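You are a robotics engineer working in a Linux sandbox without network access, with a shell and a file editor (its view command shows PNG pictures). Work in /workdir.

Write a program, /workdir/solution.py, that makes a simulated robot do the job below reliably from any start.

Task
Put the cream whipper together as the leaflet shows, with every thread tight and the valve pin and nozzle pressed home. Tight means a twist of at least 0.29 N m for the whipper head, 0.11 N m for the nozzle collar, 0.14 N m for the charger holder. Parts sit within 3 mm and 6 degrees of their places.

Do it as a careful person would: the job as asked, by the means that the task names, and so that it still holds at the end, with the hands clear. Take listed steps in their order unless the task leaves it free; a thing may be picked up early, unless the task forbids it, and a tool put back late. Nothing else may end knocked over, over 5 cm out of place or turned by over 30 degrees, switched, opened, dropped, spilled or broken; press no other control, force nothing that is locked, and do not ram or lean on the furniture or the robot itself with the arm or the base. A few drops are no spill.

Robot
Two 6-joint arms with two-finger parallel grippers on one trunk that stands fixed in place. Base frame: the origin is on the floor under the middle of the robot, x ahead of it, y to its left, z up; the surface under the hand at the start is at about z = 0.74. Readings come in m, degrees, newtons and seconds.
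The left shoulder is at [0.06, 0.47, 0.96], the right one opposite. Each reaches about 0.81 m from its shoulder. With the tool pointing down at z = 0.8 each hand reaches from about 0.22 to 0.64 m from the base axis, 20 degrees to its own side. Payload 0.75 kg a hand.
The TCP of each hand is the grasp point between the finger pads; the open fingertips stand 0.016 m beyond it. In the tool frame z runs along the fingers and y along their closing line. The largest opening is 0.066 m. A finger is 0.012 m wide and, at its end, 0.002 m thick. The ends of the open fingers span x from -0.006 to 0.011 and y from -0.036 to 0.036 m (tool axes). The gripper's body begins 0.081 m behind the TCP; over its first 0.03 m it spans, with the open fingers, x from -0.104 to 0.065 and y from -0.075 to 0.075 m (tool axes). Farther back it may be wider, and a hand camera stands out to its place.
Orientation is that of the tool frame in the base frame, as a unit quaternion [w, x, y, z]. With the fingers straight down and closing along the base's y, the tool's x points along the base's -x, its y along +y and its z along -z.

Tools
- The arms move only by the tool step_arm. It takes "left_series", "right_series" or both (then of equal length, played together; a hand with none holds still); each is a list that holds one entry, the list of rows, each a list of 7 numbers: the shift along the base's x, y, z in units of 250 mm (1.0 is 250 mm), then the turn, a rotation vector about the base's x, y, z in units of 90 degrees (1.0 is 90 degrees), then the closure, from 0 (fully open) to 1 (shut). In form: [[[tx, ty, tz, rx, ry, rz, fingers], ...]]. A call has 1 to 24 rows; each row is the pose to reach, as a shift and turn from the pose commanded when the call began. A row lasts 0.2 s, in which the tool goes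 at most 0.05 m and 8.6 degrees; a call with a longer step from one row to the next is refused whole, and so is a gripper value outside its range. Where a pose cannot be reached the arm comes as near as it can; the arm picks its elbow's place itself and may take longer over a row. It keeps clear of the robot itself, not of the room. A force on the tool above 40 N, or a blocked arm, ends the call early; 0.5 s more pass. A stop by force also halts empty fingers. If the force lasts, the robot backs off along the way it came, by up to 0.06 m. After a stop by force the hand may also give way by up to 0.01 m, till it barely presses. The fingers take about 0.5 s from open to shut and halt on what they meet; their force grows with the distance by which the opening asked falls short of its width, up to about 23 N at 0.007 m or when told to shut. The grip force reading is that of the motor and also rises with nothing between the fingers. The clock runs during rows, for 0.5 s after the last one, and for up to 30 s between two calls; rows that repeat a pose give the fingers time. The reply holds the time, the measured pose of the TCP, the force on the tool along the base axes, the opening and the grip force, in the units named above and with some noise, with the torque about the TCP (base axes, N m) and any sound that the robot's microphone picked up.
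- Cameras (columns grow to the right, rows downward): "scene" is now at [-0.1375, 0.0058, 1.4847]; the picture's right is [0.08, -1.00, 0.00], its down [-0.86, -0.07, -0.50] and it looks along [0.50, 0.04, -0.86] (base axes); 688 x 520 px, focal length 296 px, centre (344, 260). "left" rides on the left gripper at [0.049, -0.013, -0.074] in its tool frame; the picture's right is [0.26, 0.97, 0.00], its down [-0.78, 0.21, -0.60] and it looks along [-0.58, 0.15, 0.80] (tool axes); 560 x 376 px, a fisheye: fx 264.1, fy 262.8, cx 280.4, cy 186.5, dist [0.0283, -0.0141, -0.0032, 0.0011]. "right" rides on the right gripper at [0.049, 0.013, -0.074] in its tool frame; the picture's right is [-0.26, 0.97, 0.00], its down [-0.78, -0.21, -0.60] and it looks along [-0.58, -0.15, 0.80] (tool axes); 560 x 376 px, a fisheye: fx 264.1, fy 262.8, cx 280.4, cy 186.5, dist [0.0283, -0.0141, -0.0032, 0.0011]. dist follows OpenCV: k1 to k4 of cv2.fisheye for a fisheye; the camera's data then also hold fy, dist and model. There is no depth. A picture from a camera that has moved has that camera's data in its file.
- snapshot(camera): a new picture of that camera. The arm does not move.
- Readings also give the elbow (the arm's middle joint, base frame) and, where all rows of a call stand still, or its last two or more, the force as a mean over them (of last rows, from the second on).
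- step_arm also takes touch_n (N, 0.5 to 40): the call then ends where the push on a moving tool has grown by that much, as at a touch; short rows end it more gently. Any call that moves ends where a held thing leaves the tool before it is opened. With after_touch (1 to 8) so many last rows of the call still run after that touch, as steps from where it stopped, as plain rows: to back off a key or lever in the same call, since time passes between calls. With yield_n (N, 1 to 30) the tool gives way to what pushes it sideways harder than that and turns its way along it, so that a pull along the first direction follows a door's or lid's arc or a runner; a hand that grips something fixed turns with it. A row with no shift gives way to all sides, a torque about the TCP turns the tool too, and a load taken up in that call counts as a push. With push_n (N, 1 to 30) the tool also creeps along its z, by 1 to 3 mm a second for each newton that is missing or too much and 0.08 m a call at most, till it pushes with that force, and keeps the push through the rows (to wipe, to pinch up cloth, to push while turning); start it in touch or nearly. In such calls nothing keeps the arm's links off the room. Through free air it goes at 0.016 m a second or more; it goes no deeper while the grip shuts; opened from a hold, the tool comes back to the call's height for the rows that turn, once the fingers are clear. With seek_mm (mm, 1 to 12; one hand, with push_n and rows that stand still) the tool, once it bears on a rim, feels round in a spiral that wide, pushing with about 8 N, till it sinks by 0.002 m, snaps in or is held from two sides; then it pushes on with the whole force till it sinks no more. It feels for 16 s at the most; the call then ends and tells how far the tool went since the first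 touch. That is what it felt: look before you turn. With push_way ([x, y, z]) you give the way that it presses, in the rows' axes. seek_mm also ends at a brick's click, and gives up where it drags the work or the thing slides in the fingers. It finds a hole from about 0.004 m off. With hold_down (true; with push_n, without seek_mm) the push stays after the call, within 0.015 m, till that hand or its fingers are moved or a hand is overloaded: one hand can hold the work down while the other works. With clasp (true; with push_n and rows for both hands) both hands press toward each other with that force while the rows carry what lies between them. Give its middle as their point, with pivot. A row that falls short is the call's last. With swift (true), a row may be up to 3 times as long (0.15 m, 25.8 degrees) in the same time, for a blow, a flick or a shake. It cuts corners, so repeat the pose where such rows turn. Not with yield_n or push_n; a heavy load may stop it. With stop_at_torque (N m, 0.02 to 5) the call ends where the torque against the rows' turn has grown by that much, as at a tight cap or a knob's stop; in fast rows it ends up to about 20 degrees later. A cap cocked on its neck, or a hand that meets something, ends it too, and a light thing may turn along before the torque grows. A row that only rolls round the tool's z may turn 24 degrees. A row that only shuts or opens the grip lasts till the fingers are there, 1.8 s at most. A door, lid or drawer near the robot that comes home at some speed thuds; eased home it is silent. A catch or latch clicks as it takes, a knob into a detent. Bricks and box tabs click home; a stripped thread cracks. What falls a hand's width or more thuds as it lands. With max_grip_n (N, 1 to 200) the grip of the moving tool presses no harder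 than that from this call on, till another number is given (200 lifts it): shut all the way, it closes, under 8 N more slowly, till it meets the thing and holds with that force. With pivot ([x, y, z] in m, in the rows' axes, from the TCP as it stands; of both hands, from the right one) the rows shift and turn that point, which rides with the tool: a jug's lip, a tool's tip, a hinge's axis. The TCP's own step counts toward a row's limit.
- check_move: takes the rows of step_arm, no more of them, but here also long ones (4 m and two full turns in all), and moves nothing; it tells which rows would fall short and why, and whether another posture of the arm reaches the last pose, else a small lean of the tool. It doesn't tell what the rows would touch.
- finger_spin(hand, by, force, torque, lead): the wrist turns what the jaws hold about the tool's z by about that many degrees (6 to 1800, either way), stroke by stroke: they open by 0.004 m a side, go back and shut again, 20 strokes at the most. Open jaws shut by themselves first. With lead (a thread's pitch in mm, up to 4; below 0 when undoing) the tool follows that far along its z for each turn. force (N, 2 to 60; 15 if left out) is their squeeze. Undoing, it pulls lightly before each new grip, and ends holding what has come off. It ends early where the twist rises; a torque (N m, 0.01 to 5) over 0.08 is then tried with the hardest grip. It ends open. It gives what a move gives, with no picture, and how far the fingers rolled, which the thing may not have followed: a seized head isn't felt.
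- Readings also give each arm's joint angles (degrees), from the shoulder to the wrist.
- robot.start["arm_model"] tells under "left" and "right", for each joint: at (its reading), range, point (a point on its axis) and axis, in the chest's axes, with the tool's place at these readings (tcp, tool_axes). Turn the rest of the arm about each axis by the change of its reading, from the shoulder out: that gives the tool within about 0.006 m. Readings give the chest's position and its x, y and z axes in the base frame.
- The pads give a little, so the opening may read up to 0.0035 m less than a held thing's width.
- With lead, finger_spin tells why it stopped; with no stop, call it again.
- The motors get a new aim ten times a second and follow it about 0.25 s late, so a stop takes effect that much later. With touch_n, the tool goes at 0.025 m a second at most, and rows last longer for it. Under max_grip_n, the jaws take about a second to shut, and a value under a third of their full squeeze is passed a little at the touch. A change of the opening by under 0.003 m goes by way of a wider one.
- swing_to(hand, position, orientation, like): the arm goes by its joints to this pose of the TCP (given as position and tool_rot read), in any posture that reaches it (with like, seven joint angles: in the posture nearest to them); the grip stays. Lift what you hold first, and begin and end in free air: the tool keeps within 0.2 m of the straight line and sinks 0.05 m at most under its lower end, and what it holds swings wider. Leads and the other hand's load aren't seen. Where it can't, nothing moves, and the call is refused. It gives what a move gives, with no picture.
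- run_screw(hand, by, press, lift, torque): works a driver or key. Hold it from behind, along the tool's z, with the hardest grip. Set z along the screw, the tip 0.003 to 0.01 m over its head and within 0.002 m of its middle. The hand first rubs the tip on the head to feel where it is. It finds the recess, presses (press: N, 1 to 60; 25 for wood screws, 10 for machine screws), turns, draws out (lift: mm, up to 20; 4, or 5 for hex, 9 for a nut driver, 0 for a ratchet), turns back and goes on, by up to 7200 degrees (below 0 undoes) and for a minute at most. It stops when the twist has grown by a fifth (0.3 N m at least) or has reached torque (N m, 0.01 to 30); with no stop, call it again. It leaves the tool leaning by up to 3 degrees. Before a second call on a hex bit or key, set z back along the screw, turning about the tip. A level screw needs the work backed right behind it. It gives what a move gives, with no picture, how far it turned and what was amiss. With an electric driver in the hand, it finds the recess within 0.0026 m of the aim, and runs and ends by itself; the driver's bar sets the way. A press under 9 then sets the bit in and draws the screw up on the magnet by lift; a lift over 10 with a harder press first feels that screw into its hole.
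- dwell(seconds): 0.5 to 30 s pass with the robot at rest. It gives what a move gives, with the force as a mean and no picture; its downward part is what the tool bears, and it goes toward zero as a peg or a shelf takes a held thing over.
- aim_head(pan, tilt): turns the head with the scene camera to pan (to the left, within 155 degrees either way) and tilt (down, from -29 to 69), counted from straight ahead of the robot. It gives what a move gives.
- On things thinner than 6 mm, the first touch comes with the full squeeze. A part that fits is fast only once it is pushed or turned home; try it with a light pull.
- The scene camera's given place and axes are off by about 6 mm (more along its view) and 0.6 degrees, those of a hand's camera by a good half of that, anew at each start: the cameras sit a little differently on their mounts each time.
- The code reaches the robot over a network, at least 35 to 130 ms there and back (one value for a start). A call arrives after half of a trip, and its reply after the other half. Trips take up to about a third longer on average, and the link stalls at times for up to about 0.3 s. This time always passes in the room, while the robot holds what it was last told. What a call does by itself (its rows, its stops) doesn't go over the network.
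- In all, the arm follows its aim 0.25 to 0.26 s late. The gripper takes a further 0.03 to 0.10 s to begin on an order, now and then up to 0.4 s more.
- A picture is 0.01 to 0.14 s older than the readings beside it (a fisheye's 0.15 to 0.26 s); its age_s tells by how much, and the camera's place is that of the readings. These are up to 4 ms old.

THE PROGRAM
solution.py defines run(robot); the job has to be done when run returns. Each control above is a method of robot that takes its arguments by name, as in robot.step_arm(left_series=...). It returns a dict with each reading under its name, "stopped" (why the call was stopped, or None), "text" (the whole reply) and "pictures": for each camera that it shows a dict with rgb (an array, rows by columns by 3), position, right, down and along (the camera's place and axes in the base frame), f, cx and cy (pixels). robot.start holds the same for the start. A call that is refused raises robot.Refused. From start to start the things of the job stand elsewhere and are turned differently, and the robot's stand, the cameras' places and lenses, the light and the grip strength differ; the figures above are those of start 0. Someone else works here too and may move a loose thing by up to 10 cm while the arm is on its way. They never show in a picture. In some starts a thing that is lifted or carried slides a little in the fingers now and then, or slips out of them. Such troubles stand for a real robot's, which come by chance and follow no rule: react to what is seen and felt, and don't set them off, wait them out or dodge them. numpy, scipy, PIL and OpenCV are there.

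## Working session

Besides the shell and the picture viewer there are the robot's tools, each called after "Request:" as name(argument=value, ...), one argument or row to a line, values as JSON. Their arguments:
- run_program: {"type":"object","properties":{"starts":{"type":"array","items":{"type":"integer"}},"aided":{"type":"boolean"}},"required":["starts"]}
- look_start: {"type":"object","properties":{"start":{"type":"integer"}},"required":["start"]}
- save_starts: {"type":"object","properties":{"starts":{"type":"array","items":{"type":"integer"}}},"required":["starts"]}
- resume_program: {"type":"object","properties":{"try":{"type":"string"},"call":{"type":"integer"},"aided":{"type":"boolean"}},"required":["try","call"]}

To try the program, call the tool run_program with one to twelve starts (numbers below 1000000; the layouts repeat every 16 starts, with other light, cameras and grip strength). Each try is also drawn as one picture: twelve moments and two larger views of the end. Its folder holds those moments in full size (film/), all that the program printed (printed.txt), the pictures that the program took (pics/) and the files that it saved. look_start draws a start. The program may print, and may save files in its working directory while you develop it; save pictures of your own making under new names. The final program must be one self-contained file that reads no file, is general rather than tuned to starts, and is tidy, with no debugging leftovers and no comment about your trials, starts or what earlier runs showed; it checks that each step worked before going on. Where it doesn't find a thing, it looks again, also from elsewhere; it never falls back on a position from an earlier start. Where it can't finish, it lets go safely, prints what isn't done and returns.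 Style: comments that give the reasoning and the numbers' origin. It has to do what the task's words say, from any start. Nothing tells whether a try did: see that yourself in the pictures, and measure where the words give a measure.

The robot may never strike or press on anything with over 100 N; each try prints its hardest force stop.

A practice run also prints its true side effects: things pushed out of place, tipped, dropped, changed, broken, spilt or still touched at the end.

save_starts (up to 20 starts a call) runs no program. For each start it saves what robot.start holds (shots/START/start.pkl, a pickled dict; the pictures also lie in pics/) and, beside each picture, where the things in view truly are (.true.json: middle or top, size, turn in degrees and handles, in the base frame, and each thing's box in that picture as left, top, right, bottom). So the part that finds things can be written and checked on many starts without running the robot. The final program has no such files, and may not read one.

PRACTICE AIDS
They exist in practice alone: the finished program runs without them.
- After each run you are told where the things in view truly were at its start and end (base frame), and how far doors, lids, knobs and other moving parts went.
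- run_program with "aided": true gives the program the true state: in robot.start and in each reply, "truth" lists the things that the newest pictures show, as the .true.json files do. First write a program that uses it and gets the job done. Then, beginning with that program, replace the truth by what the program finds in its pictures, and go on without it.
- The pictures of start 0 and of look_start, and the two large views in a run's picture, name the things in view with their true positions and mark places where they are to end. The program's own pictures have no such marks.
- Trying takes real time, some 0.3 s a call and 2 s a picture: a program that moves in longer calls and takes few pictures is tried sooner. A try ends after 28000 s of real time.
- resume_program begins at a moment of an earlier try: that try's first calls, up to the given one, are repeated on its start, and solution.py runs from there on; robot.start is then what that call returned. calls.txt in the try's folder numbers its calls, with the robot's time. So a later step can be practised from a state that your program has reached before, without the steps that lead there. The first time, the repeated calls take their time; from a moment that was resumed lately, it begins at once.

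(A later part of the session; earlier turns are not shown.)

```bash
cd /workdir; cat dev/src/35_find* dev/src/40_drive*
```

```text
# ---------------------------------------------------------------------------------------------
# Finding things whose place is not known: each shape is slid over the table, and scored by the
# share of its edges that the pictures bear out.
# ---------------------------------------------------------------------------------------------

def sheet(x, y, z, step):
    return np.stack(np.meshgrid(*(np.linspace(a, b, 1 + int(np.ceil((b - a) / step - 1e-6)))
                                  for a, b in (x, y, z))), -1).reshape(-1, 3)


CELL, TILE = 3 * MM, 48 * MM  # a cell is a pixel of the scene camera; over a tile a view is linear
CHANCE = 0.2  # the score of a shape laid over clutter; where it belongs it scores 0.35 to 0.75
FAIR, SURE = 0.3, 0.38
UPRIGHT = [np.eye(3)]
TUMBLED = [rot_y(np.pi)] + [rot_z(heading) @ rot_y(np.pi / 2) for heading in ROUND]


class Finder:
    """Searches pictures whose cameras' poses are known to a few mm, in the table's frame."""

    def __init__(self, world, pictures):
        self.world, self.pictures = world, pictures
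        self.table = world.pose("table")

    def boards(self, colour, slack=1.3):
        """For each picture, what an edge at a pixel scores, and whether the pixel counts.

        The layers for the edges' directions lie one under the other, so that one lookup does all.
        """
        boards, worth = [], np.uint8(255 * np.exp(-(np.arange(256) / 4 / slack) ** 2))
        for picture in self.pictures:
            counts = np.pad(picture.clear[3:-3, 3:-3], 3)
            near = cv2.LUT(picture.edges, worth) * (counts * picture.tints[colour])
            board = np.stack(np.broadcast_arrays(near, counts), -1)
            boards.append(board.reshape(-1, picture.size[0], 2))
        return boards

    def match(self, boards, group, P, reach):
        """Slides a group of shapes up to `reach` from P. Returns the best score and pose."""
        shifts = sheet((-reach, reach), (-reach, reach), (0, 0), CELL)
        side = int(np.sqrt(len(shifts)))
        shifts[:, 2] = self.world.ground(carry(P, group[0][0].middle) + shifts)
        T, moves = self.table @ P, np.float32(np.c_[shifts, np.ones(len(shifts))])
        total, count = 0, 0
        for picture, board in zip(self.pictures, boards):
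            uv = picture.pixels(carry(T, group[0][0].middle))
            if not (abs(uv - picture.centre) < picture.size / 2 + 20).all():
                continue
            eye = carry(inverse(T), picture.pose[:3, 3])
            points, tangents = visible_edges(group, group, eye, picture.focal[0])
            points = carry(T, points)
            uv, slopes = picture.slopes(points)
            layer = picture.direction(np.einsum("pck,pk->pc", slopes, tangents @ T[:3, :3].T)[:, ::-1] * [1, -1])
            u, v = (moves @ np.float32(np.c_[slopes[:, k], uv[:, k]].T) for k in (0, 1))
            v = np.clip(v, 0, np.float32(picture.size[1] - 1)) + np.float32(layer * picture.size[1])
            score, shown = cv2.reduce(cv2.remap(board, u, v, cv2.INTER_NEAREST), 1, cv2.REDUCE_SUM,
                                      dtype=cv2.CV_32F)[:, 0].T
            score = (score / 255 - CHANCE * shown).reshape(side, side)
            # Each view may be off by a cell.
            total += (score + 2 * cv2.dilate(score, np.ones((3, 3)))).ravel() / 3
            count += 0.75 * shown + 0.25 * len(points)
        scores = CHANCE + np.atleast_1d(total / (count + 30))  # few points prove little
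        return scores.max(), shifted(P, shifts[scores.argmax()])

    def tiles(self, shape, area):
        """The tiles of this area with a spot round which most views show edges of the right colour."""
        tiles = sheet(*area, (0, 0), TILE)
        spots = tiles[:, None] + sheet((-2, 2), (-2, 2), (0, 0), 1) * TILE / 5 + UP * min(shape.radius, shape.height / 2)
        votes = np.zeros(spots.shape[:2])
        for picture in self.pictures:
            edges = (picture.edges.min(0) == 0) & (picture.clear > 0) & picture.tints[shape.colour]
            free = cv2.distanceTransform(np.uint8(~edges), cv2.DIST_L2, 3)
            uv, slopes = picture.slopes(carry(self.table, spots.reshape(-1, 3)))
            reach = (shape.radius + 6 * MM) * np.linalg.norm(slopes, axis=2).max(1)
            near = np.where(picture.at(free, uv) < reach, 1, -1)
            votes += (picture.shows(uv, picture.clear) * near).reshape(votes.shape)
        votes = votes.max(1)
        return tiles[votes > 0]

    def group(self, name):
        world = self.world
        return world.group(world.riders(name), name) if name in world.parent else [(SHAPES[name], pose())]

    def cores(self, name):
        """What of a thing, and of all that it bears, is round about its axis."""
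        return [(part.core, T) for part, T in self.group(name) if np.hypot(*T[:2, 3]) < 5 * MM]

    def search(self, name, area, turns):
        """The best score and pose of a thing, with all that it bears, turned one of these ways."""
        shape, group = SHAPES[name], self.group(name)
        boards = self.boards(shape.colour)

        def best(group, spots, turns, reach):
            found = [self.match(boards, group, shape.resting(spot, R), reach)
                     for spot in spots for R in turns if shape.stays(R)]
            # With 25 ways to lie, clutter comes to match one of them: each gets a handicap.
            return max(((score - 0.05 * (P[2, 2] < 0.9), P) for score, P in found),
                       key=lambda pair: pair[0], default=(0, None))

        score, P = best(self.cores(name), self.tiles(shape, area), turns, TILE / 2)
        if score and any(part.lines for part, _ in group):
            spins = [P[:3, :3] @ rot_z(a) for a in np.arange(0, 360, 8) * DEG]
            P = best(group, [carry(P, shape.middle) * [1, 1, 0]], spins, CELL)[1]
        return score, P

    def blank(self, name):
        """Blanks a known thing in all pictures, so that no other one claims its edges."""
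        shape, corners = SHAPES[name], np.array(list(product((-1, 1), repeat=3)))
        lumps = [shape.hull] if name in PARTS else [
            carry(T, corners * (half + [rounding, rounding, 0])) for T, half, rounding in shape.blocks]
        for picture, lump in product(self.pictures, lumps):
            picture.cover(picture.clear, carry(self.world.pose(name), lump), 1)

    def identify(self, names, area, last):
        """Enters these things in the world: those still in their `last` pose, then plain cases."""
        self.blank("tray")
        self.blank("leaflet")
        names = sorted(names, key=lambda name: (name != "bottle", SHAPES[name].colour is None,
                                                -SHAPES[name].radius))
        areas = dict.fromkeys(names, area)
        for turns in (None, UPRIGHT, UPRIGHT + TUMBLED):
            for name in [name for name in names if turns or name in last]:
                colour = SHAPES[name].colour
                score, P = (self.search(name, areas[name], turns) if turns else
                            self.match(self.boards(colour), self.cores(name), last[name], 3 * CELL))
                # No clutter is red or brass, so for such parts less will do.
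                if score > (SURE if turns is UPRIGHT else FAIR - 0.08 * (colour in ("red", "brass"))):
                    names.remove(name)
                    self.world.stand(name, P, 4)
                    for part in self.world.riders(name):
                        self.blank(part)
                elif score > FAIR + 0.03:  # it is about there, but may have fallen over
                    areas[name] = P[:2, 3:] + [-TILE, TILE]
        if names:
            raise Trouble("not found: " + ", ".join(names))

    def on_table(self, uv, height):
        """The points at this height over the table that the scene camera has at these pixels."""
        picture = self.pictures[0]
        T = inverse(self.table) @ picture.pose
        rays = np.c_[(uv - picture.centre) / picture.focal, np.ones(len(uv))] @ T[:3, :3].T
        return T[:3, 3] + rays * (height - T[2, 3]) / rays[:, 2:]

    def tray(self):
        """The tray is the largest blue patch."""
        count, labels, stats, _ = cv2.connectedComponentsWithStats(
            cv2.morphologyEx(np.uint8(self.pictures[0].colours["blue"]), cv2.MORPH_OPEN, np.ones((3, 3))))
        if count > 1:
            patch = np.argwhere(labels == 1 + stats[1:, cv2.CC_STAT_AREA].argmax())[:, ::-1]
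            middle, size, turn = cv2.minAreaRect(np.float32(self.on_table(patch, 6 * MM)[:, :2]))
            if np.allclose(sorted(size)[::-1], 2 * TRAY_HALF, atol=0.04):
                return pose([*middle, 0], rot_z((turn + 90 * (size[0] < size[1])) * DEG))
        raise Trouble("the tray is not in view")

    def leaflet(self):
        """The leaflet stands behind the tray, facing the robot."""
        group, tray = [(SHAPES["leaflet"], pose())], self.world.local("tray")[:3, 3]
        spots = tray + sheet((0.12, 0.36), (-0.48, 0.48), (0, 0), TILE)
        boards = self.boards(None, slack=2.5)
        score, P = max((self.match(boards, group, pose(spot, rot_z(turn * DEG)), TILE / 2)
                        for spot in spots for turn in range(-114, -65, 4)), key=lambda found: found[0])
        if score < SURE:
            raise Trouble("the leaflet is not in view")
        return P

    def front(self):
        """The table's front edge: the first sharp step in brightness from the tray on."""
        picture, tray = self.pictures[0], self.world.local("tray")[:3, 3]
        xs = tray[0] - np.arange(0.11, 0.35, CELL)
        points = np.array([sheet((x, x), (-0.4, 0.2), (0, 0), 0.01) for x in xs])
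        uv = picture.pixels(carry(self.table, points))
        across = picture.gaps(picture.edges, uv, picture.normals(carry(self.table, points), np.eye(3)[1]))
        return xs[np.argmax(np.median(across, axis=1) < 1.5)]


# ---------------------------------------------------------------------------------------------
# Driving the joints.
# ---------------------------------------------------------------------------------------------

# A joint comes to rest short of its aim: gravity pulls it down by SAG for each N m, and friction
# holds it within a band of SLACK + LOADED for each N m (degrees, measured with steps to and
# fro). At the fingers that makes up to 15 mm, so every row's aim leads by as much.
SAG = np.array([0.16, 0.18, 0.15, 0.35, 0.35, 0.35]) * DEG
SLACK = np.array([0.16, 0.15, 0.1, 0.1, 0.1, 0.06]) * DEG
LOADED = np.array([0, 0.1, 0.07, 0, 0, 0]) * DEG
OPEN = 0.066


class Drive:
    """Moves one arm along paths of joint angles, as the motors read them."""

    def __init__(self, link, hand):
        self.link, self.hand = link, hand
        start = link.robot.start
        self.chain = Chain(start["arm_model"][hand], np.array(start["chest position"]))
        self.closure, self.friction = 0.0, np.ones(6)
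        self.doubt = np.tile(np.diag([0, 0.3 ** 2]), (6, 1, 1))  # of each joint's aim and friction
        self.read(start)
        self.rebase()

    def read(self, reply):
        w, x, y, z = reply[self.hand + "_tool_rot"]
        T = pose(reply[self.hand + "_position"], Rotation.from_quat([x, y, z, w]).as_matrix())
        self.q = self.chain.blend(np.delete(reply[self.hand + "_joint angles"], 2) * DEG, T)
        self.width = reply[self.hand + "_gripper_width"]
        self.force = np.array(reply[self.hand + "_ft_force"])
        self.twist = -T[:3, 2] @ reply[self.hand + "_moment"]  # against a clockwise turn

    def band(self, q):
        """The middle and half width of the aims at which the joints rest at q."""
        torque = self.chain.weight(q)
        return q - SAG * torque, self.friction * (SLACK + LOADED * abs(torque))

    def rebase(self):
        """Rows count from the robot's own aim, which it doesn't tell; this guesses it afresh."""
        self.aim = self.band(self.q)[0]
        self.doubt[:, 0], self.doubt[:, :, 0] = 0, 0
        self.doubt[:, 0, 0] = (0.7 * DEG) ** 2

    def learn(self, over, way, travel):
        """What a move leaves over tells of each joint's aim and friction; 0.12 degree is chance."""
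        self.doubt[:, 0, 0] += (0.04 * DEG) ** 2 + (0.006 * travel) ** 2
        self.doubt[:, 1, 1] += 0.02 ** 2
        slope = np.c_[abs(way), -way * self.band(self.q)[1] / self.friction]
        shared = np.einsum("jab,jb->ja", self.doubt, slope)
        gain = shared / ((slope * shared).sum(1, keepdims=True) + (0.12 * DEG) ** 2)
        self.aim = self.aim + gain[:, 0] * over
        self.friction = np.clip(self.friction + gain[:, 1] * over, 0.3, 2.5)
        self.doubt -= gain[:, :, None] * shared[:, None]

    def play(self, aims, **options):
        """Sends these joint aims as rows. Returns why the robot stopped early, or None."""
        now = self.chain.forward(self.aim)
        twists = [twist_between(now, self.chain.forward(aim)) for aim in aims]
        rows = [np.r_[t[3:] / 0.25, t[:3] / (90 * DEG), self.closure].tolist() for t in twists]
        reply = self.link.call("step_arm", **{self.hand + "_series": [rows]}, **options)
        stop = reply["stopped"] or ("out of reach" if "out of reach" in reply["text"] else None)
        self.aim = aims[-1]
        if stop:
            self.rebase()
        return stop

    def follow(self, path, pace=0.034, free=True, **options):
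        """Runs along a dense joint path at `pace` m a row. Returns why it stopped, or None."""
        path = np.array(path)
        poses = [self.chain.forward(q) for q in path]
        steps = np.array([twist_between(a, b) for a, b in zip(poses, poses[1:])])
        # A row may go 50 mm and 8.6 degrees; the rest is kept for the change of lead.
        cost = np.maximum(np.linalg.norm(steps[:, 3:], axis=1) / pace,
                          np.linalg.norm(steps[:, :3], axis=1) / (6 * DEG)) + 1e-9
        cost = np.r_[0, np.cumsum(cost)]
        marks = np.linspace(0, cost[-1], int(np.ceil(cost[-1])) + 1)
        knots = np.array([np.interp(marks, cost, path[:, j]) for j in range(6)]).T
        aims, resting, way = [], knots[0], np.zeros(6)
        for q in knots[1:]:
            # Joints that have under 0.03 degree to go are left where friction holds them.
            going = abs(q - resting) > 0.03 * DEG
            way, resting = np.where(going, np.sign(q - resting), way), np.where(going, q, resting)
            middle, half = self.band(resting)
            aim = middle + way * half
            last = aims[-1] if aims else self.aim
            step = twist_between(self.chain.forward(last), self.chain.forward(aim))
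            if np.linalg.norm(step[3:]) > 0.047 or np.linalg.norm(step[:3]) > 8 * DEG:
                aims.append((last + aim) / 2)
            aims.append(aim)
        aims += aims[-1:] * 2  # time to come to rest before a picture
        for k in range(0, len(aims), 24):
            stop = self.play(aims[k:k + 24], **options)
            if stop:
                return stop
        if free:
            self.learn(self.q - resting, way, abs(path[-1] - path[0]).max())
        return None

    def swing(self, q):
        """Goes there by the joints: rows cannot pass through a straight wrist."""
        T = self.chain.forward(self.band(q)[0])
        self.link.call("swing_to", hand=self.hand, position=T[:3, 3].tolist(),
                       orientation=np.roll(Rotation.from_matrix(T[:3, :3]).as_quat(), 1).tolist(),
                       like=np.insert(q / DEG, 2, 0).tolist())
        self.rebase()

    def bear(self, push, times=1):
        """Presses straight down with this force.

        A lower aim alone would not do: the elbow gives way, and about half as much again would
        push sideways and tip the bottle. So each joint gets the aim that its torque needs.
        """
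        for _ in range(times):
            torques = self.chain.jacobian(self.q)[3:].T @ (self.force - push * UP)
            aim = self.aim + SAG * torques
            stop = self.play([*np.linspace(self.aim, aim, 4)[1:], aim, aim])
            if stop:
                raise Trouble(f"the {self.hand} arm was stopped: {stop}")

    def roll(self, angle, pace, **options):
        """Turns the fingers alone, clockwise as seen from behind them, by `pace` a row."""
        aim = self.aim + np.r_[np.zeros(5), self.chain.sign * angle]
        return self.play(np.linspace(self.aim, aim, 1 + int(np.ceil(abs(angle) / pace)))[1:], **options)

    def grip(self, opening, **options):
        self.closure = float(np.clip(1 - opening / OPEN, 0, 1))
        return self.play([self.aim] * 3, **options)


class Link:
    """The one door to the robot: every reply updates both arms' readings."""

    def __init__(self, robot):
        self.robot, self.heard = robot, ""
        self.drives = {hand: Drive(self, hand) for hand in HANDS}

    def call(self, tool, **arguments):
        try:
            reply = getattr(self.robot, tool)(**arguments)
        except self.robot.Refused as why:
            raise Trouble(f"{tool} was refused: {why}") from why
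        self.heard += str(reply.get("heard") or "")
        if "left_position" in reply:
            for drive in self.drives.values():
                drive.read(reply)
        return reply
```

```bash
cd /workdir; cat dev/src/50_arm*; cat dev/hook.py; cat dev/e0.py
```

```text
# ---------------------------------------------------------------------------------------------
# Moving an arm in true coordinates, clear of everything that is known.
# ---------------------------------------------------------------------------------------------

# Within the box that the task gives, the gripper's body is a cross: the fingers' rail, a bracket
# and the camera, with the wrist behind them. These spans (mm), and the top front edge (x, z) of
# the deck that both arms stand on, are as check_move tells them.
BODY = [((-27, 27), (-75, 75), (-112, -66)), ((-90, -27), (-24, 24), (-140, -83)),
        ((-108, -90), (-24, 24), (-130, -99)), ((27, 65), (-32, 32), (-105, -64)),
        ((-45, 30), (-38, 38), (-170, -112))]
DECK = np.array([0.193, 0.837])
SKIN = np.vstack([sheet(x, y, (z, z), step) for x, y, ends in BODY
                  for z, step in zip(np.linspace(*ends, 3), (30, 30, 16))]) * MM
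# One finger; its second number counts outward from the pad.
FINGER = np.vstack([sheet(x, y, (z, z), 12) for x, y, z in (
    ((-2.5, 8), (0, 2.5), 16.5), ((-5, 10), (0, 6), 8), ((-8, 11), (0, 9), 0),
    ((-12, 13), (0, 14), -11), ((-17, 20), (0, 22), -25), ((-23, 27), (0, 30), -42),
    ((-32, 27), (0, 40), -62))]) * MM
LINKS = np.array([50, 45, 40, 35, 35, 26]) * MM  # the forearm's radius from elbow to wrist


class Room:
    """A snapshot of the obstacles, for quick distance checks."""

    def __init__(self, world, hand, gone=(), gripped=None):
        # Of a thing that is to be gripped, and what sits on it, only what sticks out is in the way.
        blocks = [(world.pose(name) @ T, half, rounding) for name in world.things()
                  if name not in gone and not world.rides_on(name, hand) for T, half, rounding in
                  (SHAPES[name].bulges if gripped in (name, world.parent[name]) else SHAPES[name].blocks)]
        other = world.pose(HANDS[hand == "left"])
        blocks += [(other @ T, half, rounding) for T, half, rounding in (
            block(*spans) for spans in BODY + [((-30, 27), (-70, 70), (-66, 17)),
                                               ((-45, 45), (-45, 45), (-240, -170))])]
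        blocks += [(pose(drive.chain.shoulder), np.array([0, 0, 0.05]), 0.08)
                   for drive in world.link.drives.values()]
        self.into = np.float32([inverse(T)[:3] for T, _, _ in blocks]).transpose(1, 0, 2).copy()
        self.half = np.float32([half for _, half, _ in blocks]).T[..., None]
        self.rounding = np.float32([rounding for _, _, rounding in blocks])[:, None]
        self.floor = world.pose("table")[2, 3] + max(TRAY_FLOOR, world.unseen)

    def distances(self, points):
        inside = self.into @ np.float32(np.c_[points, np.ones(len(points))].T)
        x, y, z = np.maximum(abs(inside) - self.half, 0) ** 2
        return np.sqrt((np.maximum(np.sqrt(x + y) - self.rounding, 0) ** 2 + z).min(0))


class Arm:
    def __init__(self, world, hand):
        self.world, self.hand = world, hand
        self.drive = world.link.drives[hand]
        self.chain = self.drive.chain

    def pose(self):
        return self.world.pose(self.hand)

    def errors(self):
        return (self.world.x[self.world.slot[self.hand + kind]] for kind in (" joints", " flex"))

    def joints(self, T, room=3 * DEG, bend=0):
        """The readings at which the tool truly has this pose, or None if out of reach.

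        The wrist must stay 12 degrees from straight, bent as now unless `bend` says which way.
        """
        offsets, flex = self.errors()
        q = self.chain.solve(twisted(T, -flex))
        if q is None:
            return None
        q = wrap(q - offsets)
        bent = q[4] * np.sign(bend or self.drive.q[4]) - 12 * DEG
        return q if min(bent, self.chain.room(q)) > room else None

    def hand_points(self, opening):
        finger = FINGER + [0, opening / 2, 0]
        return np.vstack([finger, finger * [1, -1, 1], SKIN])

    def clearance(self, room, opening=None):
        """A function for the least gap between the arm, with its load, and anything else.

        With `opening` it is for work close in: the load and the fingers' height don't count.
        """
        world, offsets = self.world, next(self.errors())
        points = [self.hand_points(opening or self.drive.width)] + [
            carry(inverse(self.pose()) @ world.pose(name), SHAPES[name].hull)
            for name in world.things() if world.rides_on(name, self.hand) and not opening]
        points = np.vstack(points)
        low = np.r_[LINKS > 0, points[:, 2] < (-0.02 if opening else 1)]
        radius = np.r_[LINKS, np.zeros(len(points))]

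        def placed(q):
            _, joints, T = self.chain.frames(q)
            return np.vstack([np.linspace(joints[2], joints[3], len(LINKS)), carry(T, points)])

        def gap(q):
            # The robot guards its deck by its own readings, so both they and the truth must clear it.
            true = placed(q + offsets)
            deck = np.linalg.norm(np.maximum(np.array([true, placed(q)])[..., ::2] - DECK, 0), axis=2)
            return min((np.minimum(room.distances(true), deck) - radius).min(),
                       (true[:, 2] - radius)[low].min() - room.floor)
        return gap

    def travel(self, goal, margin=0.03):
        """Goes to these joint readings through free air, by way of raised poses if need be."""
        if goal is None:
            raise Trouble(f"that is out of the {self.hand} arm's reach")
        gap, start = self.clearance(Room(self.world, self.hand)), self.drive.q
        ends = [(self.chain.forward(q)[:3, 3], gap(q)) for q in (start, goal)]
        random = self.world.random

        def leg(a, b):
            """The joint-straight path, if it keeps the margin; less only near a tighter end."""
            path = np.linspace(a, b, 3 + int(abs(b - a) @ [0.5, 0.5, 0.4, 0.2, 0.2, 0.12] / 0.012))
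            for q in path[random.permutation(len(path))]:
                here = self.chain.forward(q)[:3, 3]
                if gap(q) < min(margin, *(least - abs(least) / 5 - MM + 0.15 * np.linalg.norm(here - end)
                                          for end, least in ends)):
                    return None
            return path

        def raised(q, shift):
            """The hand drawn up, and toward the shoulder as far as reach demands."""
            T = self.chain.forward(q)
            inward = unit((self.chain.shoulder - T[:3, 3]) * [1, 1, 0])
            for pull in np.arange(0, 0.2, 0.02):
                up = self.chain.solve(shifted(T, shift + pull * inward))
                if (up is not None and self.chain.room(np.r_[up[:5], 0]) > 4 * DEG
                        and up[4] * np.sign(q[4]) > 12 * DEG):
                    return np.r_[up[:5], q[5]]
            return q

        heights = (0, 0.04, 0.09, 0.15, 0.22, 0.3)
        lifts = [np.outer(pair, UP) for pair in sorted(product(heights, heights), key=sum)]
        lifts += list(random.uniform([-0.12, -0.12, 0], [0.12, 0.12, 0.3], (400, 2, 3)))
        for a, b in lifts:
            stops = [start, raised(start, a), raised(goal, b), goal]
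            legs = []
            for ends_of_leg in zip(stops, stops[1:]):
                legs.append(leg(*ends_of_leg))
                if legs[-1] is None:
                    break
            else:
                self.check(self.drive.follow(np.vstack(legs)))
                return
        raise Trouble(f"no free way for the {self.hand} arm")

    def check(self, stop):
        self.world.fade()
        if stop:
            raise Trouble(f"the {self.hand} arm was stopped: {stop}")

    def park(self, level=False):
        """Goes up beside the scene camera's view, the fingers down or, with `level`, ahead."""
        side = np.sign(self.chain.shoulder[1])
        down = self.chain.solve(pose([0.22, side * 0.4, 1.09], rot_z(-side * 20 * DEG) @ DOWN))
        ahead = down * [1, 1, 1, 1, 0, 1] - [0, 0, 0, 0, 25 * DEG, 0]
        here, there = (down if self.drive.q[4] > 0 else ahead), (ahead if level else down)
        if abs(here - self.drive.q).max() > 3 * DEG:
            self.travel(here)
        if here is not there:
            self.drive.swing(there)

    def straight(self, T):
        """The joint path that takes the tool to T along a straight line."""
        here, path = self.pose(), [self.drive.q]
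        twist = twist_between(here, T)
        steps = 1 + int(np.linalg.norm(twist[3:]) / 0.005 + np.linalg.norm(twist[:3]) / (3 * DEG))
        for k in range(1, steps + 1):
            q = self.joints(twisted(here, twist * k / steps), 0.0)
            if q is None or abs(q - path[-1]).max() > 20 * DEG:
                raise Trouble(f"the {self.hand} arm cannot go straight there")
            path.append(q)
        return path

    def line(self, T, pace=0.015, **options):
        self.check(self.drive.follow(self.straight(T), pace, **options))

    def miss(self, T):
        """How far the tool is from T; a degree counts as 1 mm."""
        twist = twist_between(self.pose(), T)
        return max(np.linalg.norm(twist[3:]), np.linalg.norm(twist[:3]) / DEG * MM)

    def settle(self, T, within=0.7 * MM):
        """Goes to T, then takes out what friction and gravity have left over."""
        for _ in range(5):
            if self.miss(T) < within:
                break
            self.line(T)

    def attitudes(self, point, leans, yaws):
        """Tool attitudes with the fingers down, leaning away from the shoulder by `leans`."""
        away = unit((point - self.chain.shoulder) * [1, 1, 0])
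        return [(lean, rot_exp(np.cross(away, UP) * lean) @ rot_z(yaw) @ DOWN)
                for lean in leans for yaw in yaws]

    def snapshot(self):
        reply = self.world.link.call("snapshot", camera=self.hand)
        picture = Picture(self.hand, reply["pictures"][self.hand])
        self.world.prepare(picture)
        return picture

    def gaze(self, point, far, yaws=ROUND, ignore=()):
        """Brings the camera to about `far` from the point, with a free line of sight to it."""
        world, room = self.world, Room(self.world, self.hand)
        gap, eye = self.clearance(room), world.local(self.hand + " camera")[:3, 3]
        # The fingers leave the view free from 4 degrees outside the tool's z to 25 inside.
        sight = unit(np.array([-0.21, -4 * eye[1], 1]))
        options = []
        for lean, R in self.attitudes(point, np.array([0, 15, 30, 45]) * DEG, yaws):
            for more in (1, 1.2, 1.5):
                T = pose(point - R @ (eye + more * far * sight), R)
                q = self.joints(T, 6 * DEG)
                if q is not None:
                    cost = lean + 2 * more + 0.2 * np.linalg.norm(q - self.drive.q)
                    options.append((cost, q, carry(T, eye)))
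        others = [(SHAPES[name], inverse(world.pose(name))) for name in world.things()
                  if name not in ignore and not world.rides_on(name, self.hand)]
        around = point + 0.012 * np.array([[1, 0, 0], [-1, 0, 0], [0, 1, 0], [0, -1, 0]])
        for _, q, place in sorted(options, key=lambda option: option[0]):
            if gap(q) > 0.025 and not any(shape.hides(carry(into, around), carry(into, place)).any()
                                          for shape, into in others):
                return self.travel(q)
        raise Trouble(f"the {self.hand} camera finds no view of {point.round(2)}")


# ---- practice hook (never in the final file)
import pickle, time as _time, traceback, functools, os
np.set_printoptions(precision=2,suppress=True,linewidth=200)
LOG=[]; WORLD=[]; LEARN=[]
NAMES=dict(bottle='whipper bottle',gasket='neck gasket',sieve='neck sieve',head='whipper head',pin='valve pin',collar='nozzle collar',nozzle='piping nozzle',holder='charger holder',tray='cream whipper parts tray',leaflet='cream whipper leaflet')
_call0=Link.call; _PICS=open('pics.bin','wb')
def _state():
    if not WORLD: return None
    W=WORLD[0]; return dict(x=W.x.copy(),cov=W.cov.astype(np.float32),base=dict(W.base),parent=dict(W.parent),last=dict(W.last))
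_T00=_time.time(); LIMIT=115*60
class Late(BaseException): pass
def _call(self,tool,**a):
    if _time.time()-_T00>LIMIT: raise Late()
    st=_state() if tool=='snapshot' else None
    r=_call0(self,tool,**a)
    if tool=='snapshot': pickle.dump((len(LOG),r['pictures'],st),_PICS); st=None
    LOG.append(dict(tool=tool,a=a,r={k:v for k,v in r.items() if k!='pictures'},q={h:d.q.copy() for h,d in self.drives.items()},closure={h:d.closure for h,d in self.drives.items()},aim={h:d.aim.copy() for h,d in self.drives.items()},world=st))
    if r.get('heard'): note('HEARD',r['heard'])
    if r.get('stopped') and 'torque grew' not in r['stopped']: note('STOP',r['stopped'][:120])
    return r
Link.call=_call
_init0=World.__init__
def _init(self,*a): _init0(self,*a); WORLD[:]=[self]
World.__init__=_init
EXTRA={}
def dump(robot): _PICS.flush(); pickle.dump(dict(start=robot.start,log=LOG,world=_state(),learn=LEARN,extra=EXTRA),open('log.pkl','wb'))
def tpose(k,t):
    R=rot_z(t['yaw']*DEG); c=np.array([*t['centre'][:2],t['foot_top_z'][0]-TABLE_Z])
    if k=='head': c=c-R@[0,.003,0]
    if k=='leaflet': c[2]=0
    return pose(c,R)
_NOTE=open('notes.txt','w')
def note(*a): print(len(LOG),'%ds %dm'%(_time.process_time(),(_time.time()-_T00)/60),*a,file=_NOTE,flush=True)
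_run0=run
def main(robot): _run0(robot)
def run(robot):
    try: main(robot)
    except Late: note('LATE'); print('LATE')
    except Exception as e: note(traceback.format_exc()); print('CRASH',repr(e)[:200])
    finally: dump(robot)
def tr(name):
    for e in LOG[::-1]:
        for t in e['r'].get('truth',[]) or []:
            if t['name']==NAMES[name]: return t
def tstr(n):
    t=tr(n); W=WORLD[0]; s=n
    if n in W.parent:
        P=W.pose(n); c=carry(P,SHAPES[n].middle); s+=' est%s t%d'%((c*1000).round().astype(int),np.arccos(np.clip(P[2,2],-1,1))/DEG)+(' y%d'%(yaw_of(P)/DEG) if n=='head' else '')
    if t: s+=' true%s t%d y%d'%((np.array(t['centre'])*1000).round().astype(int),t['tilt'],t['yaw'])
    return s
def wrap_(cls,fn,before=None,after=None):
    f=getattr(cls,fn)
    @functools.wraps(f)
    def g(self,*a,**k):
        if before: before(self,*a,**k)
        r=f(self,*a,**k)
        if after: after(self,r,*a,**k)
        return r
    setattr(cls,fn,g)
_T0=Trouble.__init__
def _T(self,*a):
    _T0(self,*a)
    if 'finds no view' not in a[0]: note('TROUBLE',a[0][:150],'@',' '.join(f.name for f in traceback.extract_stack()[-9:-1] if f.name not in('g','run','main','do','<module>')))
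Trouble.__init__=_T
SH={}
wrap_(World,'fit',after=lambda s,r,p,n:r and SH.__setitem__(n[:3],round(float(r),2)))
wrap_(Hand,'look',lambda s,*n,**k:SH.clear(),lambda s,r,*n,**k:note('  look',s.hand[0],' '.join('%s%s %.2f'%('*'*any(k==m[:3] for m in n),k,v) for k,v in SH.items())))
FS=[]
wrap_(World,'fit',after=lambda s,r,p,n:FS.append(r))
wrap_(World,'choose',lambda s,*a:FS.clear(),lambda s,r,p,n,*a:note('  choose',r,np.sort(FS)[::-1][:3],tstr(n)))
wrap_(Drive,'learn',lambda s,o,w,t:LEARN.append((len(LOG),s.hand,o.copy(),w.copy(),t,s.friction.copy())))
wrap_(Job,'mount',lambda s,n:note('=====',n),lambda s,r,n:note('DONE',n,'h %.1f'%(s.height(n)*1000),tstr(n),'|',tstr('bottle')))
wrap_(Job,'survey',lambda s:note('survey'),lambda s,r:[note('  ',tstr(n)) for n in s.world.things()])
def _ident(f,names,area,last):
    EXTRA.setdefault('surveys',[]).append(dict(n=len(LOG),poses=[p.pose.copy() for p in f.pictures],world=_state(),front=area[0][0]-.035,names=names))
wrap_(Finder,'identify',_ident)
wrap_(Finder,'search',after=lambda s,r,n,a,t:note('  search',n,len(t),round(float(r[0]),2)))
wrap_(Job,'relocate',lambda s,n,sp:note('relocate',n),lambda s,r,n,sp:note('relocated',r,tstr(n)))
wrap_(Hand,'take',lambda s,g,w:note('take',s.hand,g.name,(np.array(w)/DEG).round()),lambda s,r,g,w:r and note('  taken w %.1f miss %s'%(s.drive.width*1000,(carry(inverse(s.pose()),s.grip_pose(g,*w)[0][:3,3])*1000).round(1))))
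wrap_(Hand,'lift',after=lambda s,r:note('  lifted',(twist_between(np.eye(4),s.world.local(s.held.name))[3:]*1000).round(1),'axis',s.world.local(s.held.name)[:3,2]))
wrap_(Hand,'lower',after=lambda s,r,P:note('  lowered left %.1f'%(r*1000),'F',s.drive.force))
wrap_(Hand,'hold',lambda s:note('hold'),lambda s,r:note('  held w %.1f'%(s.drive.width*1000),(carry(inverse(s.pose()),s.world.pose('bottle')[:3,3]+WAIST.middle)*1000).round(1),tstr('bottle')))
wrap_(Job,'attach',lambda s,n:note('  attach',n,(carry(inverse(s.world.pose(SEATS[n].base)),s.world.pose(n)[:3,3])*1000).round(1),tstr(n)))
def _off(s,r,n,rim):
    b=SEATS[n].base; d=carry(inverse(s.world.pose(b)),s.world.pose(n)[:3,3])-[SEATS[n].aside,0,rim]
    note('  passes',r,(s.world.pose(b)[:3,:3]@d*1000).round(1),'F',s.right.drive.force)
wrap_(Job,'passes',after=_off)
TW=[]
wrap_(Drive,'roll',after=lambda s,r,*a,**k:TW.append('%d:%.2f'%(s.q[5]/DEG,s.twist)))
wrap_(Job,'stroke',lambda s,*a:TW.clear(),lambda s,r,n,*a:note('  stroke',r,' '.join(TW),'F',s.right.drive.force,tstr(n).split('true')[-1]))
wrap_(Job,'tighten',lambda s,*a:TW.clear(),lambda s,r,n:note('  tighten',r,' '.join(TW)))
wrap_(Hand,'rewind',after=lambda s,r,a:note('  rewound w %.1f h %.1f'%(s.drive.width*1000,(inverse(s.world.pose(s.world.parent[s.held.name]))@s.world.pose(s.held.name))[2,3]*1000),(carry(inverse(s.pose()),carry(s.world.pose(s.held.name),s.held.middle))*1000).round(1)))
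wrap_(Job,'press',after=lambda s,r,n:note('  pressed F',s.right.drive.force))
```

```bash
cd /workdir; cat dev/src/60_hands*
```

```text
# ---------------------------------------------------------------------------------------------
# What one hand does: take a part, set it down, lower it into a seat, hold the bottle.
# ---------------------------------------------------------------------------------------------

TIP = 16.5 * MM  # the fingertips stand this far beyond the TCP


class Grip:
    """A way to hold a part: the pads lie on it from `low` to `high`, `width` apart (mm)."""

    def __init__(self, name, low, high, width):
        self.name = name
        self.low, self.high, self.width = low * MM, high * MM, width * MM
        self.middle = UP * (self.low + self.high) / 2
        self.opening = min(OPEN, self.width + 14 * MM)

    def tool(self, yaw, lean):
        """The tool's pose in the part's frame: the pads are always square to the part's axis."""
        R = rot_z(yaw) @ DOWN @ rot_y(lean)
        # Fingers that come from the side reach 7 mm past the axis, or it would squeeze out.
        past = (self.high - self.low) / 2 * abs(np.cos(lean)) + 7 * MM * abs(np.sin(lean))
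        return pose(self.middle - R[:, 2] * (TIP - past), R)


GRIPS = {grip.name: grip for grip in (
    Grip("bottle", 140, 151, 47.5), Grip("gasket", 0.5, 7.4, 59.4), Grip("sieve", 24, 31, 46.6),
    Grip("head", 14, 29, 60), Grip("pin", 12, 21, 12), Grip("collar", 14, 27, 24),
    Grip("nozzle", 3, 12.6, 18.4), Grip("holder", 65, 78, 24.8))}
# The left hand holds the bottle from the side. At this height its body passes over the small
# parts and under the turning right hand.
WAIST = Grip("bottle", 106, 118, 66)
CAPPED = Grip("bottle", 152, 167, 60)  # once the head is screwed on, the bottle is carried by that


class Hand(Arm):
    held = None  # the grip in which a part is held

    def carries(self):
        return self.held is not None and self.world.parent[self.held.name] == self.hand

    def doubt(self, name, times):
        """Allows for a part having slid in the fingers, or its stack having been nudged."""
        world = self.world
        if world.parent[name] == self.hand:
            pads = carry(world.local(name), self.held.middle)
            world.loosen(name, times * np.array([0.2 * DEG, DEG, 0.5 * DEG, MM, 0.1 * MM, MM]), pads)
        else:
            world.loosen(world.lowest(name), times * spread(0, 2, 1.5, 0))

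    def look(self, *needed, skip=None):
        """Takes a picture and matches all known things to it; those named must be found."""
        world, picture = self.world, self.snapshot()
        for name in needed:
            self.doubt(name, 1)
        eye = picture.pose[:3, 3]
        names = sorted(set(world.things()) - {"leaflet", skip}, key=lambda name: (
            np.linalg.norm(world.pose(name)[:3, 3] - eye) / (SHAPES[name].radius + 0.02)))
        shares = {name: world.fit(picture, name) for name in names}
        for name in needed:
            if max(shares[part] for part in world.riders(name)) < FITS and not self.regain(picture, name):
                raise Trouble(f"the {name} is not where it was")
        return picture

    def regain(self, picture, name):
        """Searches more widely. A held part that has met something swivels between the pads."""
        world = self.world
        if world.parent[name] != self.hand:
            self.doubt(name, 4)
            return world.fit(picture, name) >= FITS

        def enter(local):
            world.put(name, self.hand, local, spread())
            self.doubt(name, 4)

        local = world.local(name)
        pads = pose(carry(local, self.held.middle))
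        return world.choose(picture, name, [pads @ pose(R=rot_y(swivel * DEG)) @ inverse(pads) @ local
                                            for swivel in range(-60, 61, 10)], enter)

    def examine(self, name):
        """Finds from close by how a part stands and is turned. True if it is as was thought.

        From afar a small part looks much the same end for end, and the head's round edges fit
        whichever way its lever points.
        """
        world, shape = self.world, SHAPES[name]
        before, local, parent = world.pose(name), world.local(name), world.parent[name]
        poses = [local @ pose(R=rot_z(yaw)) for yaw in (ROUND if shape.bulges else [0])]
        if parent == "table":
            picture, enter = self.look(skip=name), partial(world.stand, name, doubt=6)
            if name not in ("gasket", "bottle"):
                poses.append(local @ pose(2 * shape.middle, rot_y(np.pi)))
            others = [shape.resting(carry(local, shape.middle), R) for R in UPRIGHT + TUMBLED]
            poses, others = ([P for P in group if shape.stays(P)] for group in (poses, others))
            if not (world.choose(picture, name, poses, enter, 0.75)
                    or world.choose(picture, name, poses + others, enter)):
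                world.missed.add(name)
                raise Trouble(f"the {name} is not where it was")
        else:
            picture = self.look(name)
            if shape.bulges:
                world.choose(picture, name, poses, partial(world.put, name, parent, doubt=spread(0.3, 8, 0.3, 2)))
        return np.linalg.norm(twist_between(before, world.pose(name))[:3]) < 12 * DEG

    def best(self, options, grip):
        """Of these (cost, tool pose, way back, tag), the cheapest that is in reach and has room."""
        gap, found = None, []
        for cost, T, back, tag in sorted(options, key=lambda option: option[0]):
            if found and cost > min(found)[0]:
                break
            joints = [self.joints(shifted(T, shift), 8 * DEG)
                      for shift in (0, back / 2, back, -0.04 * T[:3, 2])]
            if all(q is not None for q in joints):
                gap = gap or self.clearance(Room(self.world, self.hand, gripped=grip.name), grip.opening)
                least = min(gap(q) for q in joints)
                if least > 1.5 * MM:
                    cost += 30 * max(0, 0.015 - least) + 0.05 * abs(joints[0] - self.drive.q).sum()
                    found.append((cost, len(found), tag))
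        return min(found)[2] if found else None

    # -- taking ---------------------------------------------------------------------------------

    def grip_pose(self, grip, yaw, lean, P=None):
        """Where the tool must be for this grip, and the way back from it that frees the view."""
        P = self.world.pose(grip.name) if P is None else P
        T = P @ grip.tool(yaw, lean)
        hull = carry(P, self.world.hull(grip.name))[:, 2]
        tips = carry(T, self.hand_points(grip.width)[:2 * len(FINGER)])[:, 2].min()
        T = shifted(T, UP * max(0, hull.min() + 0.5 * MM - tips))
        return T, T[:3, 2] * (hull.max() + 0.02 - tips) / min(T[2, 2], -0.5)

    def plan(self, grip, leans, cost=lambda T: 0, P=None):
        """The best (yaw, lean) for taking a part from where it is, or from P; or None."""
        options, P = [], self.world.pose(grip.name) if P is None else P
        outward = unit((P[:3, 3] - self.chain.shoulder) * [1, 1, 0])
        for way in product(ROUND, leans):
            R = P[:3, :3] @ grip.tool(*way)[:3, :3]
            if R[2, 2] < -np.cos(55 * DEG) and abs(R[2, 1]) < np.sin(10 * DEG):
                T, back = self.grip_pose(grip, *way, P)
                # The arm strays most toward and from its shoulder, so a wide part is best
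                # gripped across that line.
                narrow = (grip.width > 0.055) * abs(R[:, 1] @ outward)
                options.append((2 * np.arccos(min(1, -R[2, 2])) + 0.5 * narrow + cost(T), T, back, way))
        return self.best(options, grip)

    def take(self, grip, way):
        """Comes from above, looks twice on the way and shuts the fingers on the part.

        Returns False instead if the part turns out to lie so that this grip does not suit it.
        """
        name, drive = grip.name, self.drive
        self.travel(self.joints(shifted(*self.grip_pose(grip, *way)), 0))
        if not self.examine(name):
            return False
        drive.grip(grip.opening)
        for _ in range(3):
            for height in (12 * MM, 4 * MM):
                T = self.grip_pose(grip, *way)[0]
                depth = grip.high - grip.low if abs(way[1]) < 20 * DEG else grip.width
                self.settle(shifted(T, -T[:3, 2] * (depth + height)), height / 5 + 0.4 * MM)
                if height > 10 * MM:
                    self.look(name)
            self.line(T, 0.005, free=False)
            # Coming up short means that a finger has landed on something: never push on.
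            if (T[:3, 3] - self.pose()[:3, 3]) @ T[:3, 2] < 4 * MM:
                break
        else:
            raise Trouble(f"the fingers do not get round the {name}")
        self.shut(grip, T)
        return True

    def shut(self, grip, T):
        """Grips at T. The fingers centre themselves along their closing line, and deep is safe."""
        for _ in range(4):
            miss = carry(inverse(self.pose()), T[:3, 3]) / MM
            if np.linalg.norm((miss + [0, 0, 0.6]) / [1.2, 2, 1.8]) < 1:
                break
            self.line(T, free=False)
        self.drive.grip(0)
        self.held = grip
        self.feel()

    def rewind(self, roll):
        """Opens round an upright part, rolls the wrist to this reading and grips anew."""
        grip, drive = self.held, self.drive

        def around():
            P, R = self.world.pose(grip.name), self.pose()[:3, :3]
            return pose(carry(P, grip.tool(0, 0)[:3, 3]), turn_onto(R[:, 2], -P[:3, 2]) @ R)

        drive.bear(0)
        drive.grip(grip.width + 10 * MM)
        self.line(shifted(around(), 5 * MM * UP))
        self.check(drive.roll(roll - drive.q[5], 20 * DEG))
        self.look(grip.name)
        self.line(around())
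        self.shut(grip, around())

    def feel(self):
        # The pads give by up to 3.5 mm.
        if not -4.5 * MM < self.drive.width - self.held.width < 1.5 * MM:
            grip, self.held = self.held, None
            raise Trouble(f"the {grip.name} is not in the grip")

    def lift(self):
        """Once the pads have shut on a part, it lies midway between them and square to them."""
        world, grip = self.world, self.held
        local = inverse(self.pose()) @ world.pose(grip.name)
        pads = carry(local, grip.middle) * [1, 0, 1]
        R = turn_onto(local[:3, 2], unit(local[:3, 2] * [1, 0, 1])) @ local[:3, :3]
        world.put(grip.name, self.hand, pose(pads - R @ grip.middle, R), spread())
        world.loosen(grip.name, np.array([0.7 * DEG, DEG, 2 * DEG, 0, 0.4 * MM, 0]), pads)
        self.line(shifted(self.pose(), 0.025 * UP))
        self.feel()
        self.look(grip.name)

    # -- placing --------------------------------------------------------------------------------

    def placing(self, grip, tool, poses, rise, cost=lambda P, T: 0):
        """Of these poses for a part held with `tool`, the one that suits the arm best, or None."""
        options = [(cost(P, P @ tool), P @ tool, rise * UP, P) for P in poses]
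        return self.best(options, grip)

    def in_hand(self):
        """The tool's pose in the held part's frame."""
        return inverse(self.world.local(self.held.name))

    def centred(self):
        """Whether the held part would turn about its own axis as the wrist rolls."""
        local = self.world.local(self.held.name)
        return np.hypot(*local[:2, 3]) < 3.5 * MM and local[2, 2] < -np.cos(3.5 * DEG)

    def bring(self, P, rise):
        self.travel(self.joints(shifted(P @ self.in_hand(), rise * UP), 0))
        self.feel()

    def tool_for(self, P):
        """The tool's pose that brings the held part's axis to P's, turned as little as can be."""
        now = self.world.pose(self.held.name)
        return pose(P[:3, 3], turn_onto(now[:3, 2], P[:3, 2]) @ now[:3, :3]) @ self.in_hand()

    def dip(self, P, above, below):
        """Takes the held part's foot down through P, which is a rim, within about 0.3 mm.

        Every joint that moves adds some 0.6 mm of chance. So the base and the wrist first take
        out the sideways error one by one, and then the shoulder alone makes the way down.
        """
        drive, T = self.drive, self.tool_for(P)
        through = self.straight(T)[-1]
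        lever = np.linalg.norm((T[:3, 3] - self.chain.shoulder)[:2])
        start = shifted(T, self.chain.jacobian(through)[3:, 1] * -above / lever)
        self.settle(start, 1.2 * MM)
        foot = self.world.local(self.held.name)[:3, 3]
        for _ in range(8):
            J, here = self.chain.jacobian(drive.q), self.pose()
            J = (J[3:] - skew(here[:3, :3] @ foot) @ J[:3])[:, [0, 1, 4]]
            turns = np.linalg.solve(J, P[:3, 3] - carry(here, foot)) * [1, 0, 1]
            turns *= abs(turns) * np.linalg.norm(J, axis=0) > 0.3 * MM
            if not turns.any():
                break
            self.check(drive.follow([drive.q, drive.q + [turns[0], 0, 0, 0, turns[2], 0]]))
        depth = carry(self.pose(), foot)[2] - P[2, 3] + below
        self.check(drive.follow([drive.q, drive.q + np.eye(6)[1] * depth / lever], 0.003, False))

    def lower(self, P):
        """Lowers the held part toward P till it is there or rests; returns the height left."""
        stalls = 0
        for _ in range(20):
            height = self.world.pose(self.held.name)[2, 3] - P[2, 3]
            if height < 0.3 * MM or stalls == 2:
                break
            step = min(height + 1.5 * MM, 5 * MM)  # blocked, 5 mm press with about 9 N
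            self.line(self.tool_for(shifted(P, UP * (height - step))), 0.003, free=False)
            sunk = height + P[2, 3] - self.world.pose(self.held.name)[2, 3]
            stalls = stalls + 1 if sunk < 0.25 * step else 0
        return height

    def put_down(self, P):
        """Sets the held part down in this pose on the table or the tray."""
        world, name = self.world, self.held.name
        self.bring(P, 0.025)
        with suppress(Trouble):  # what is felt between the pads can be set down by feel as well
            self.look(name)
        self.settle(self.tool_for(shifted(P, 6 * MM * UP)), 1.5 * MM)
        self.lower(P)
        world.hand_over(name, "table")
        world.stand(name, world.local(name), 1.5)
        self.let_go()
        self.examine(name)

    def let_go(self):
        """Takes the load off, opens a little and draws back till the part is in view."""
        grip, self.held = self.held, None
        self.drive.bear(0)
        self.drive.grip(min(OPEN, grip.width + 10 * MM))
        T = self.pose()
        hull = carry(inverse(T) @ self.world.pose(grip.name), self.world.hull(grip.name))
        self.line(shifted(T, -T[:3, 2] * (TIP - hull[:, 2].min() + 0.018)), 0.008)
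        self.drive.grip(OPEN)

    # -- holding the bottle -----------------------------------------------------------------------

    @staticmethod
    def beside(foot, heading, back):
        """The level tool pose, camera below, with the bottle's axis `back` beyond the TCP."""
        R = rot_z(heading) @ rot_y(-90 * DEG) @ DOWN
        return pose(foot + WAIST.middle - back * R[:, 2], R)

    def way_in(self, foot, gone=()):
        """The best heading for holding a bottle that stands at `foot`, or None."""
        gap = self.clearance(Room(self.world, self.hand, self.world.riders("bottle") + list(gone)), OPEN)
        straight = np.arctan2(*(foot - self.chain.shoulder)[1::-1])
        options = []
        for turn in np.arange(-40, 41, 10) * DEG:
            joints = [self.joints(self.beside(foot, straight + turn, back), 4 * DEG, bend=-1)
                      for back in (0.005, 0.04, 0.08)]
            if all(q is not None for q in joints):
                least = min(gap(q) for q in joints)
                if least > 3 * MM:
                    options.append((abs(turn) + 60 * max(0, 0.015 - least), straight + turn))
        return min(options)[1] if options else None

    def hold(self):
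        """Grips the bottle, which the other hand keeps still: it fills the open fingers."""
        world = self.world
        heading = self.way_in(world.pose("bottle")[:3, 3])
        if heading is None:
            raise Trouble(f"the {self.hand} hand has no way to the bottle")

        def beside(back):
            return self.beside(world.pose("bottle")[:3, 3], heading, back)

        self.park(level=True)
        self.travel(self.joints(beside(0.08), 0), 0.02)
        for _ in range(3):
            for back in (0.05, 0.03):
                self.look("bottle")
                self.settle(beside(back))
            self.line(beside(0.005), 0.003, free=False)
            if self.miss(beside(0.005)) < 5 * MM:
                self.drive.grip(0)
                self.held = WAIST
                return self.feel()
            self.line(beside(0.06), 0.005)
        raise Trouble("the fingers do not get round the bottle")

    def withdraw(self):
        """Opens the fingers, whatever they hold, draws straight back and parks."""
        self.held = None
        self.drive.grip(min(OPEN, self.drive.width + 10 * MM))
        for back in (0.075, 0.04, 0.02):
            T = self.pose()
            T = shifted(T, -back * T[:3, 2])
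            if T[2, 3] < 1.1 and self.joints(T) is not None:
                with suppress(Trouble):  # the way to the parking place may be free all the same
                    self.line(T, 0.005)
                break
        self.drive.grip(OPEN)
        self.park()
```

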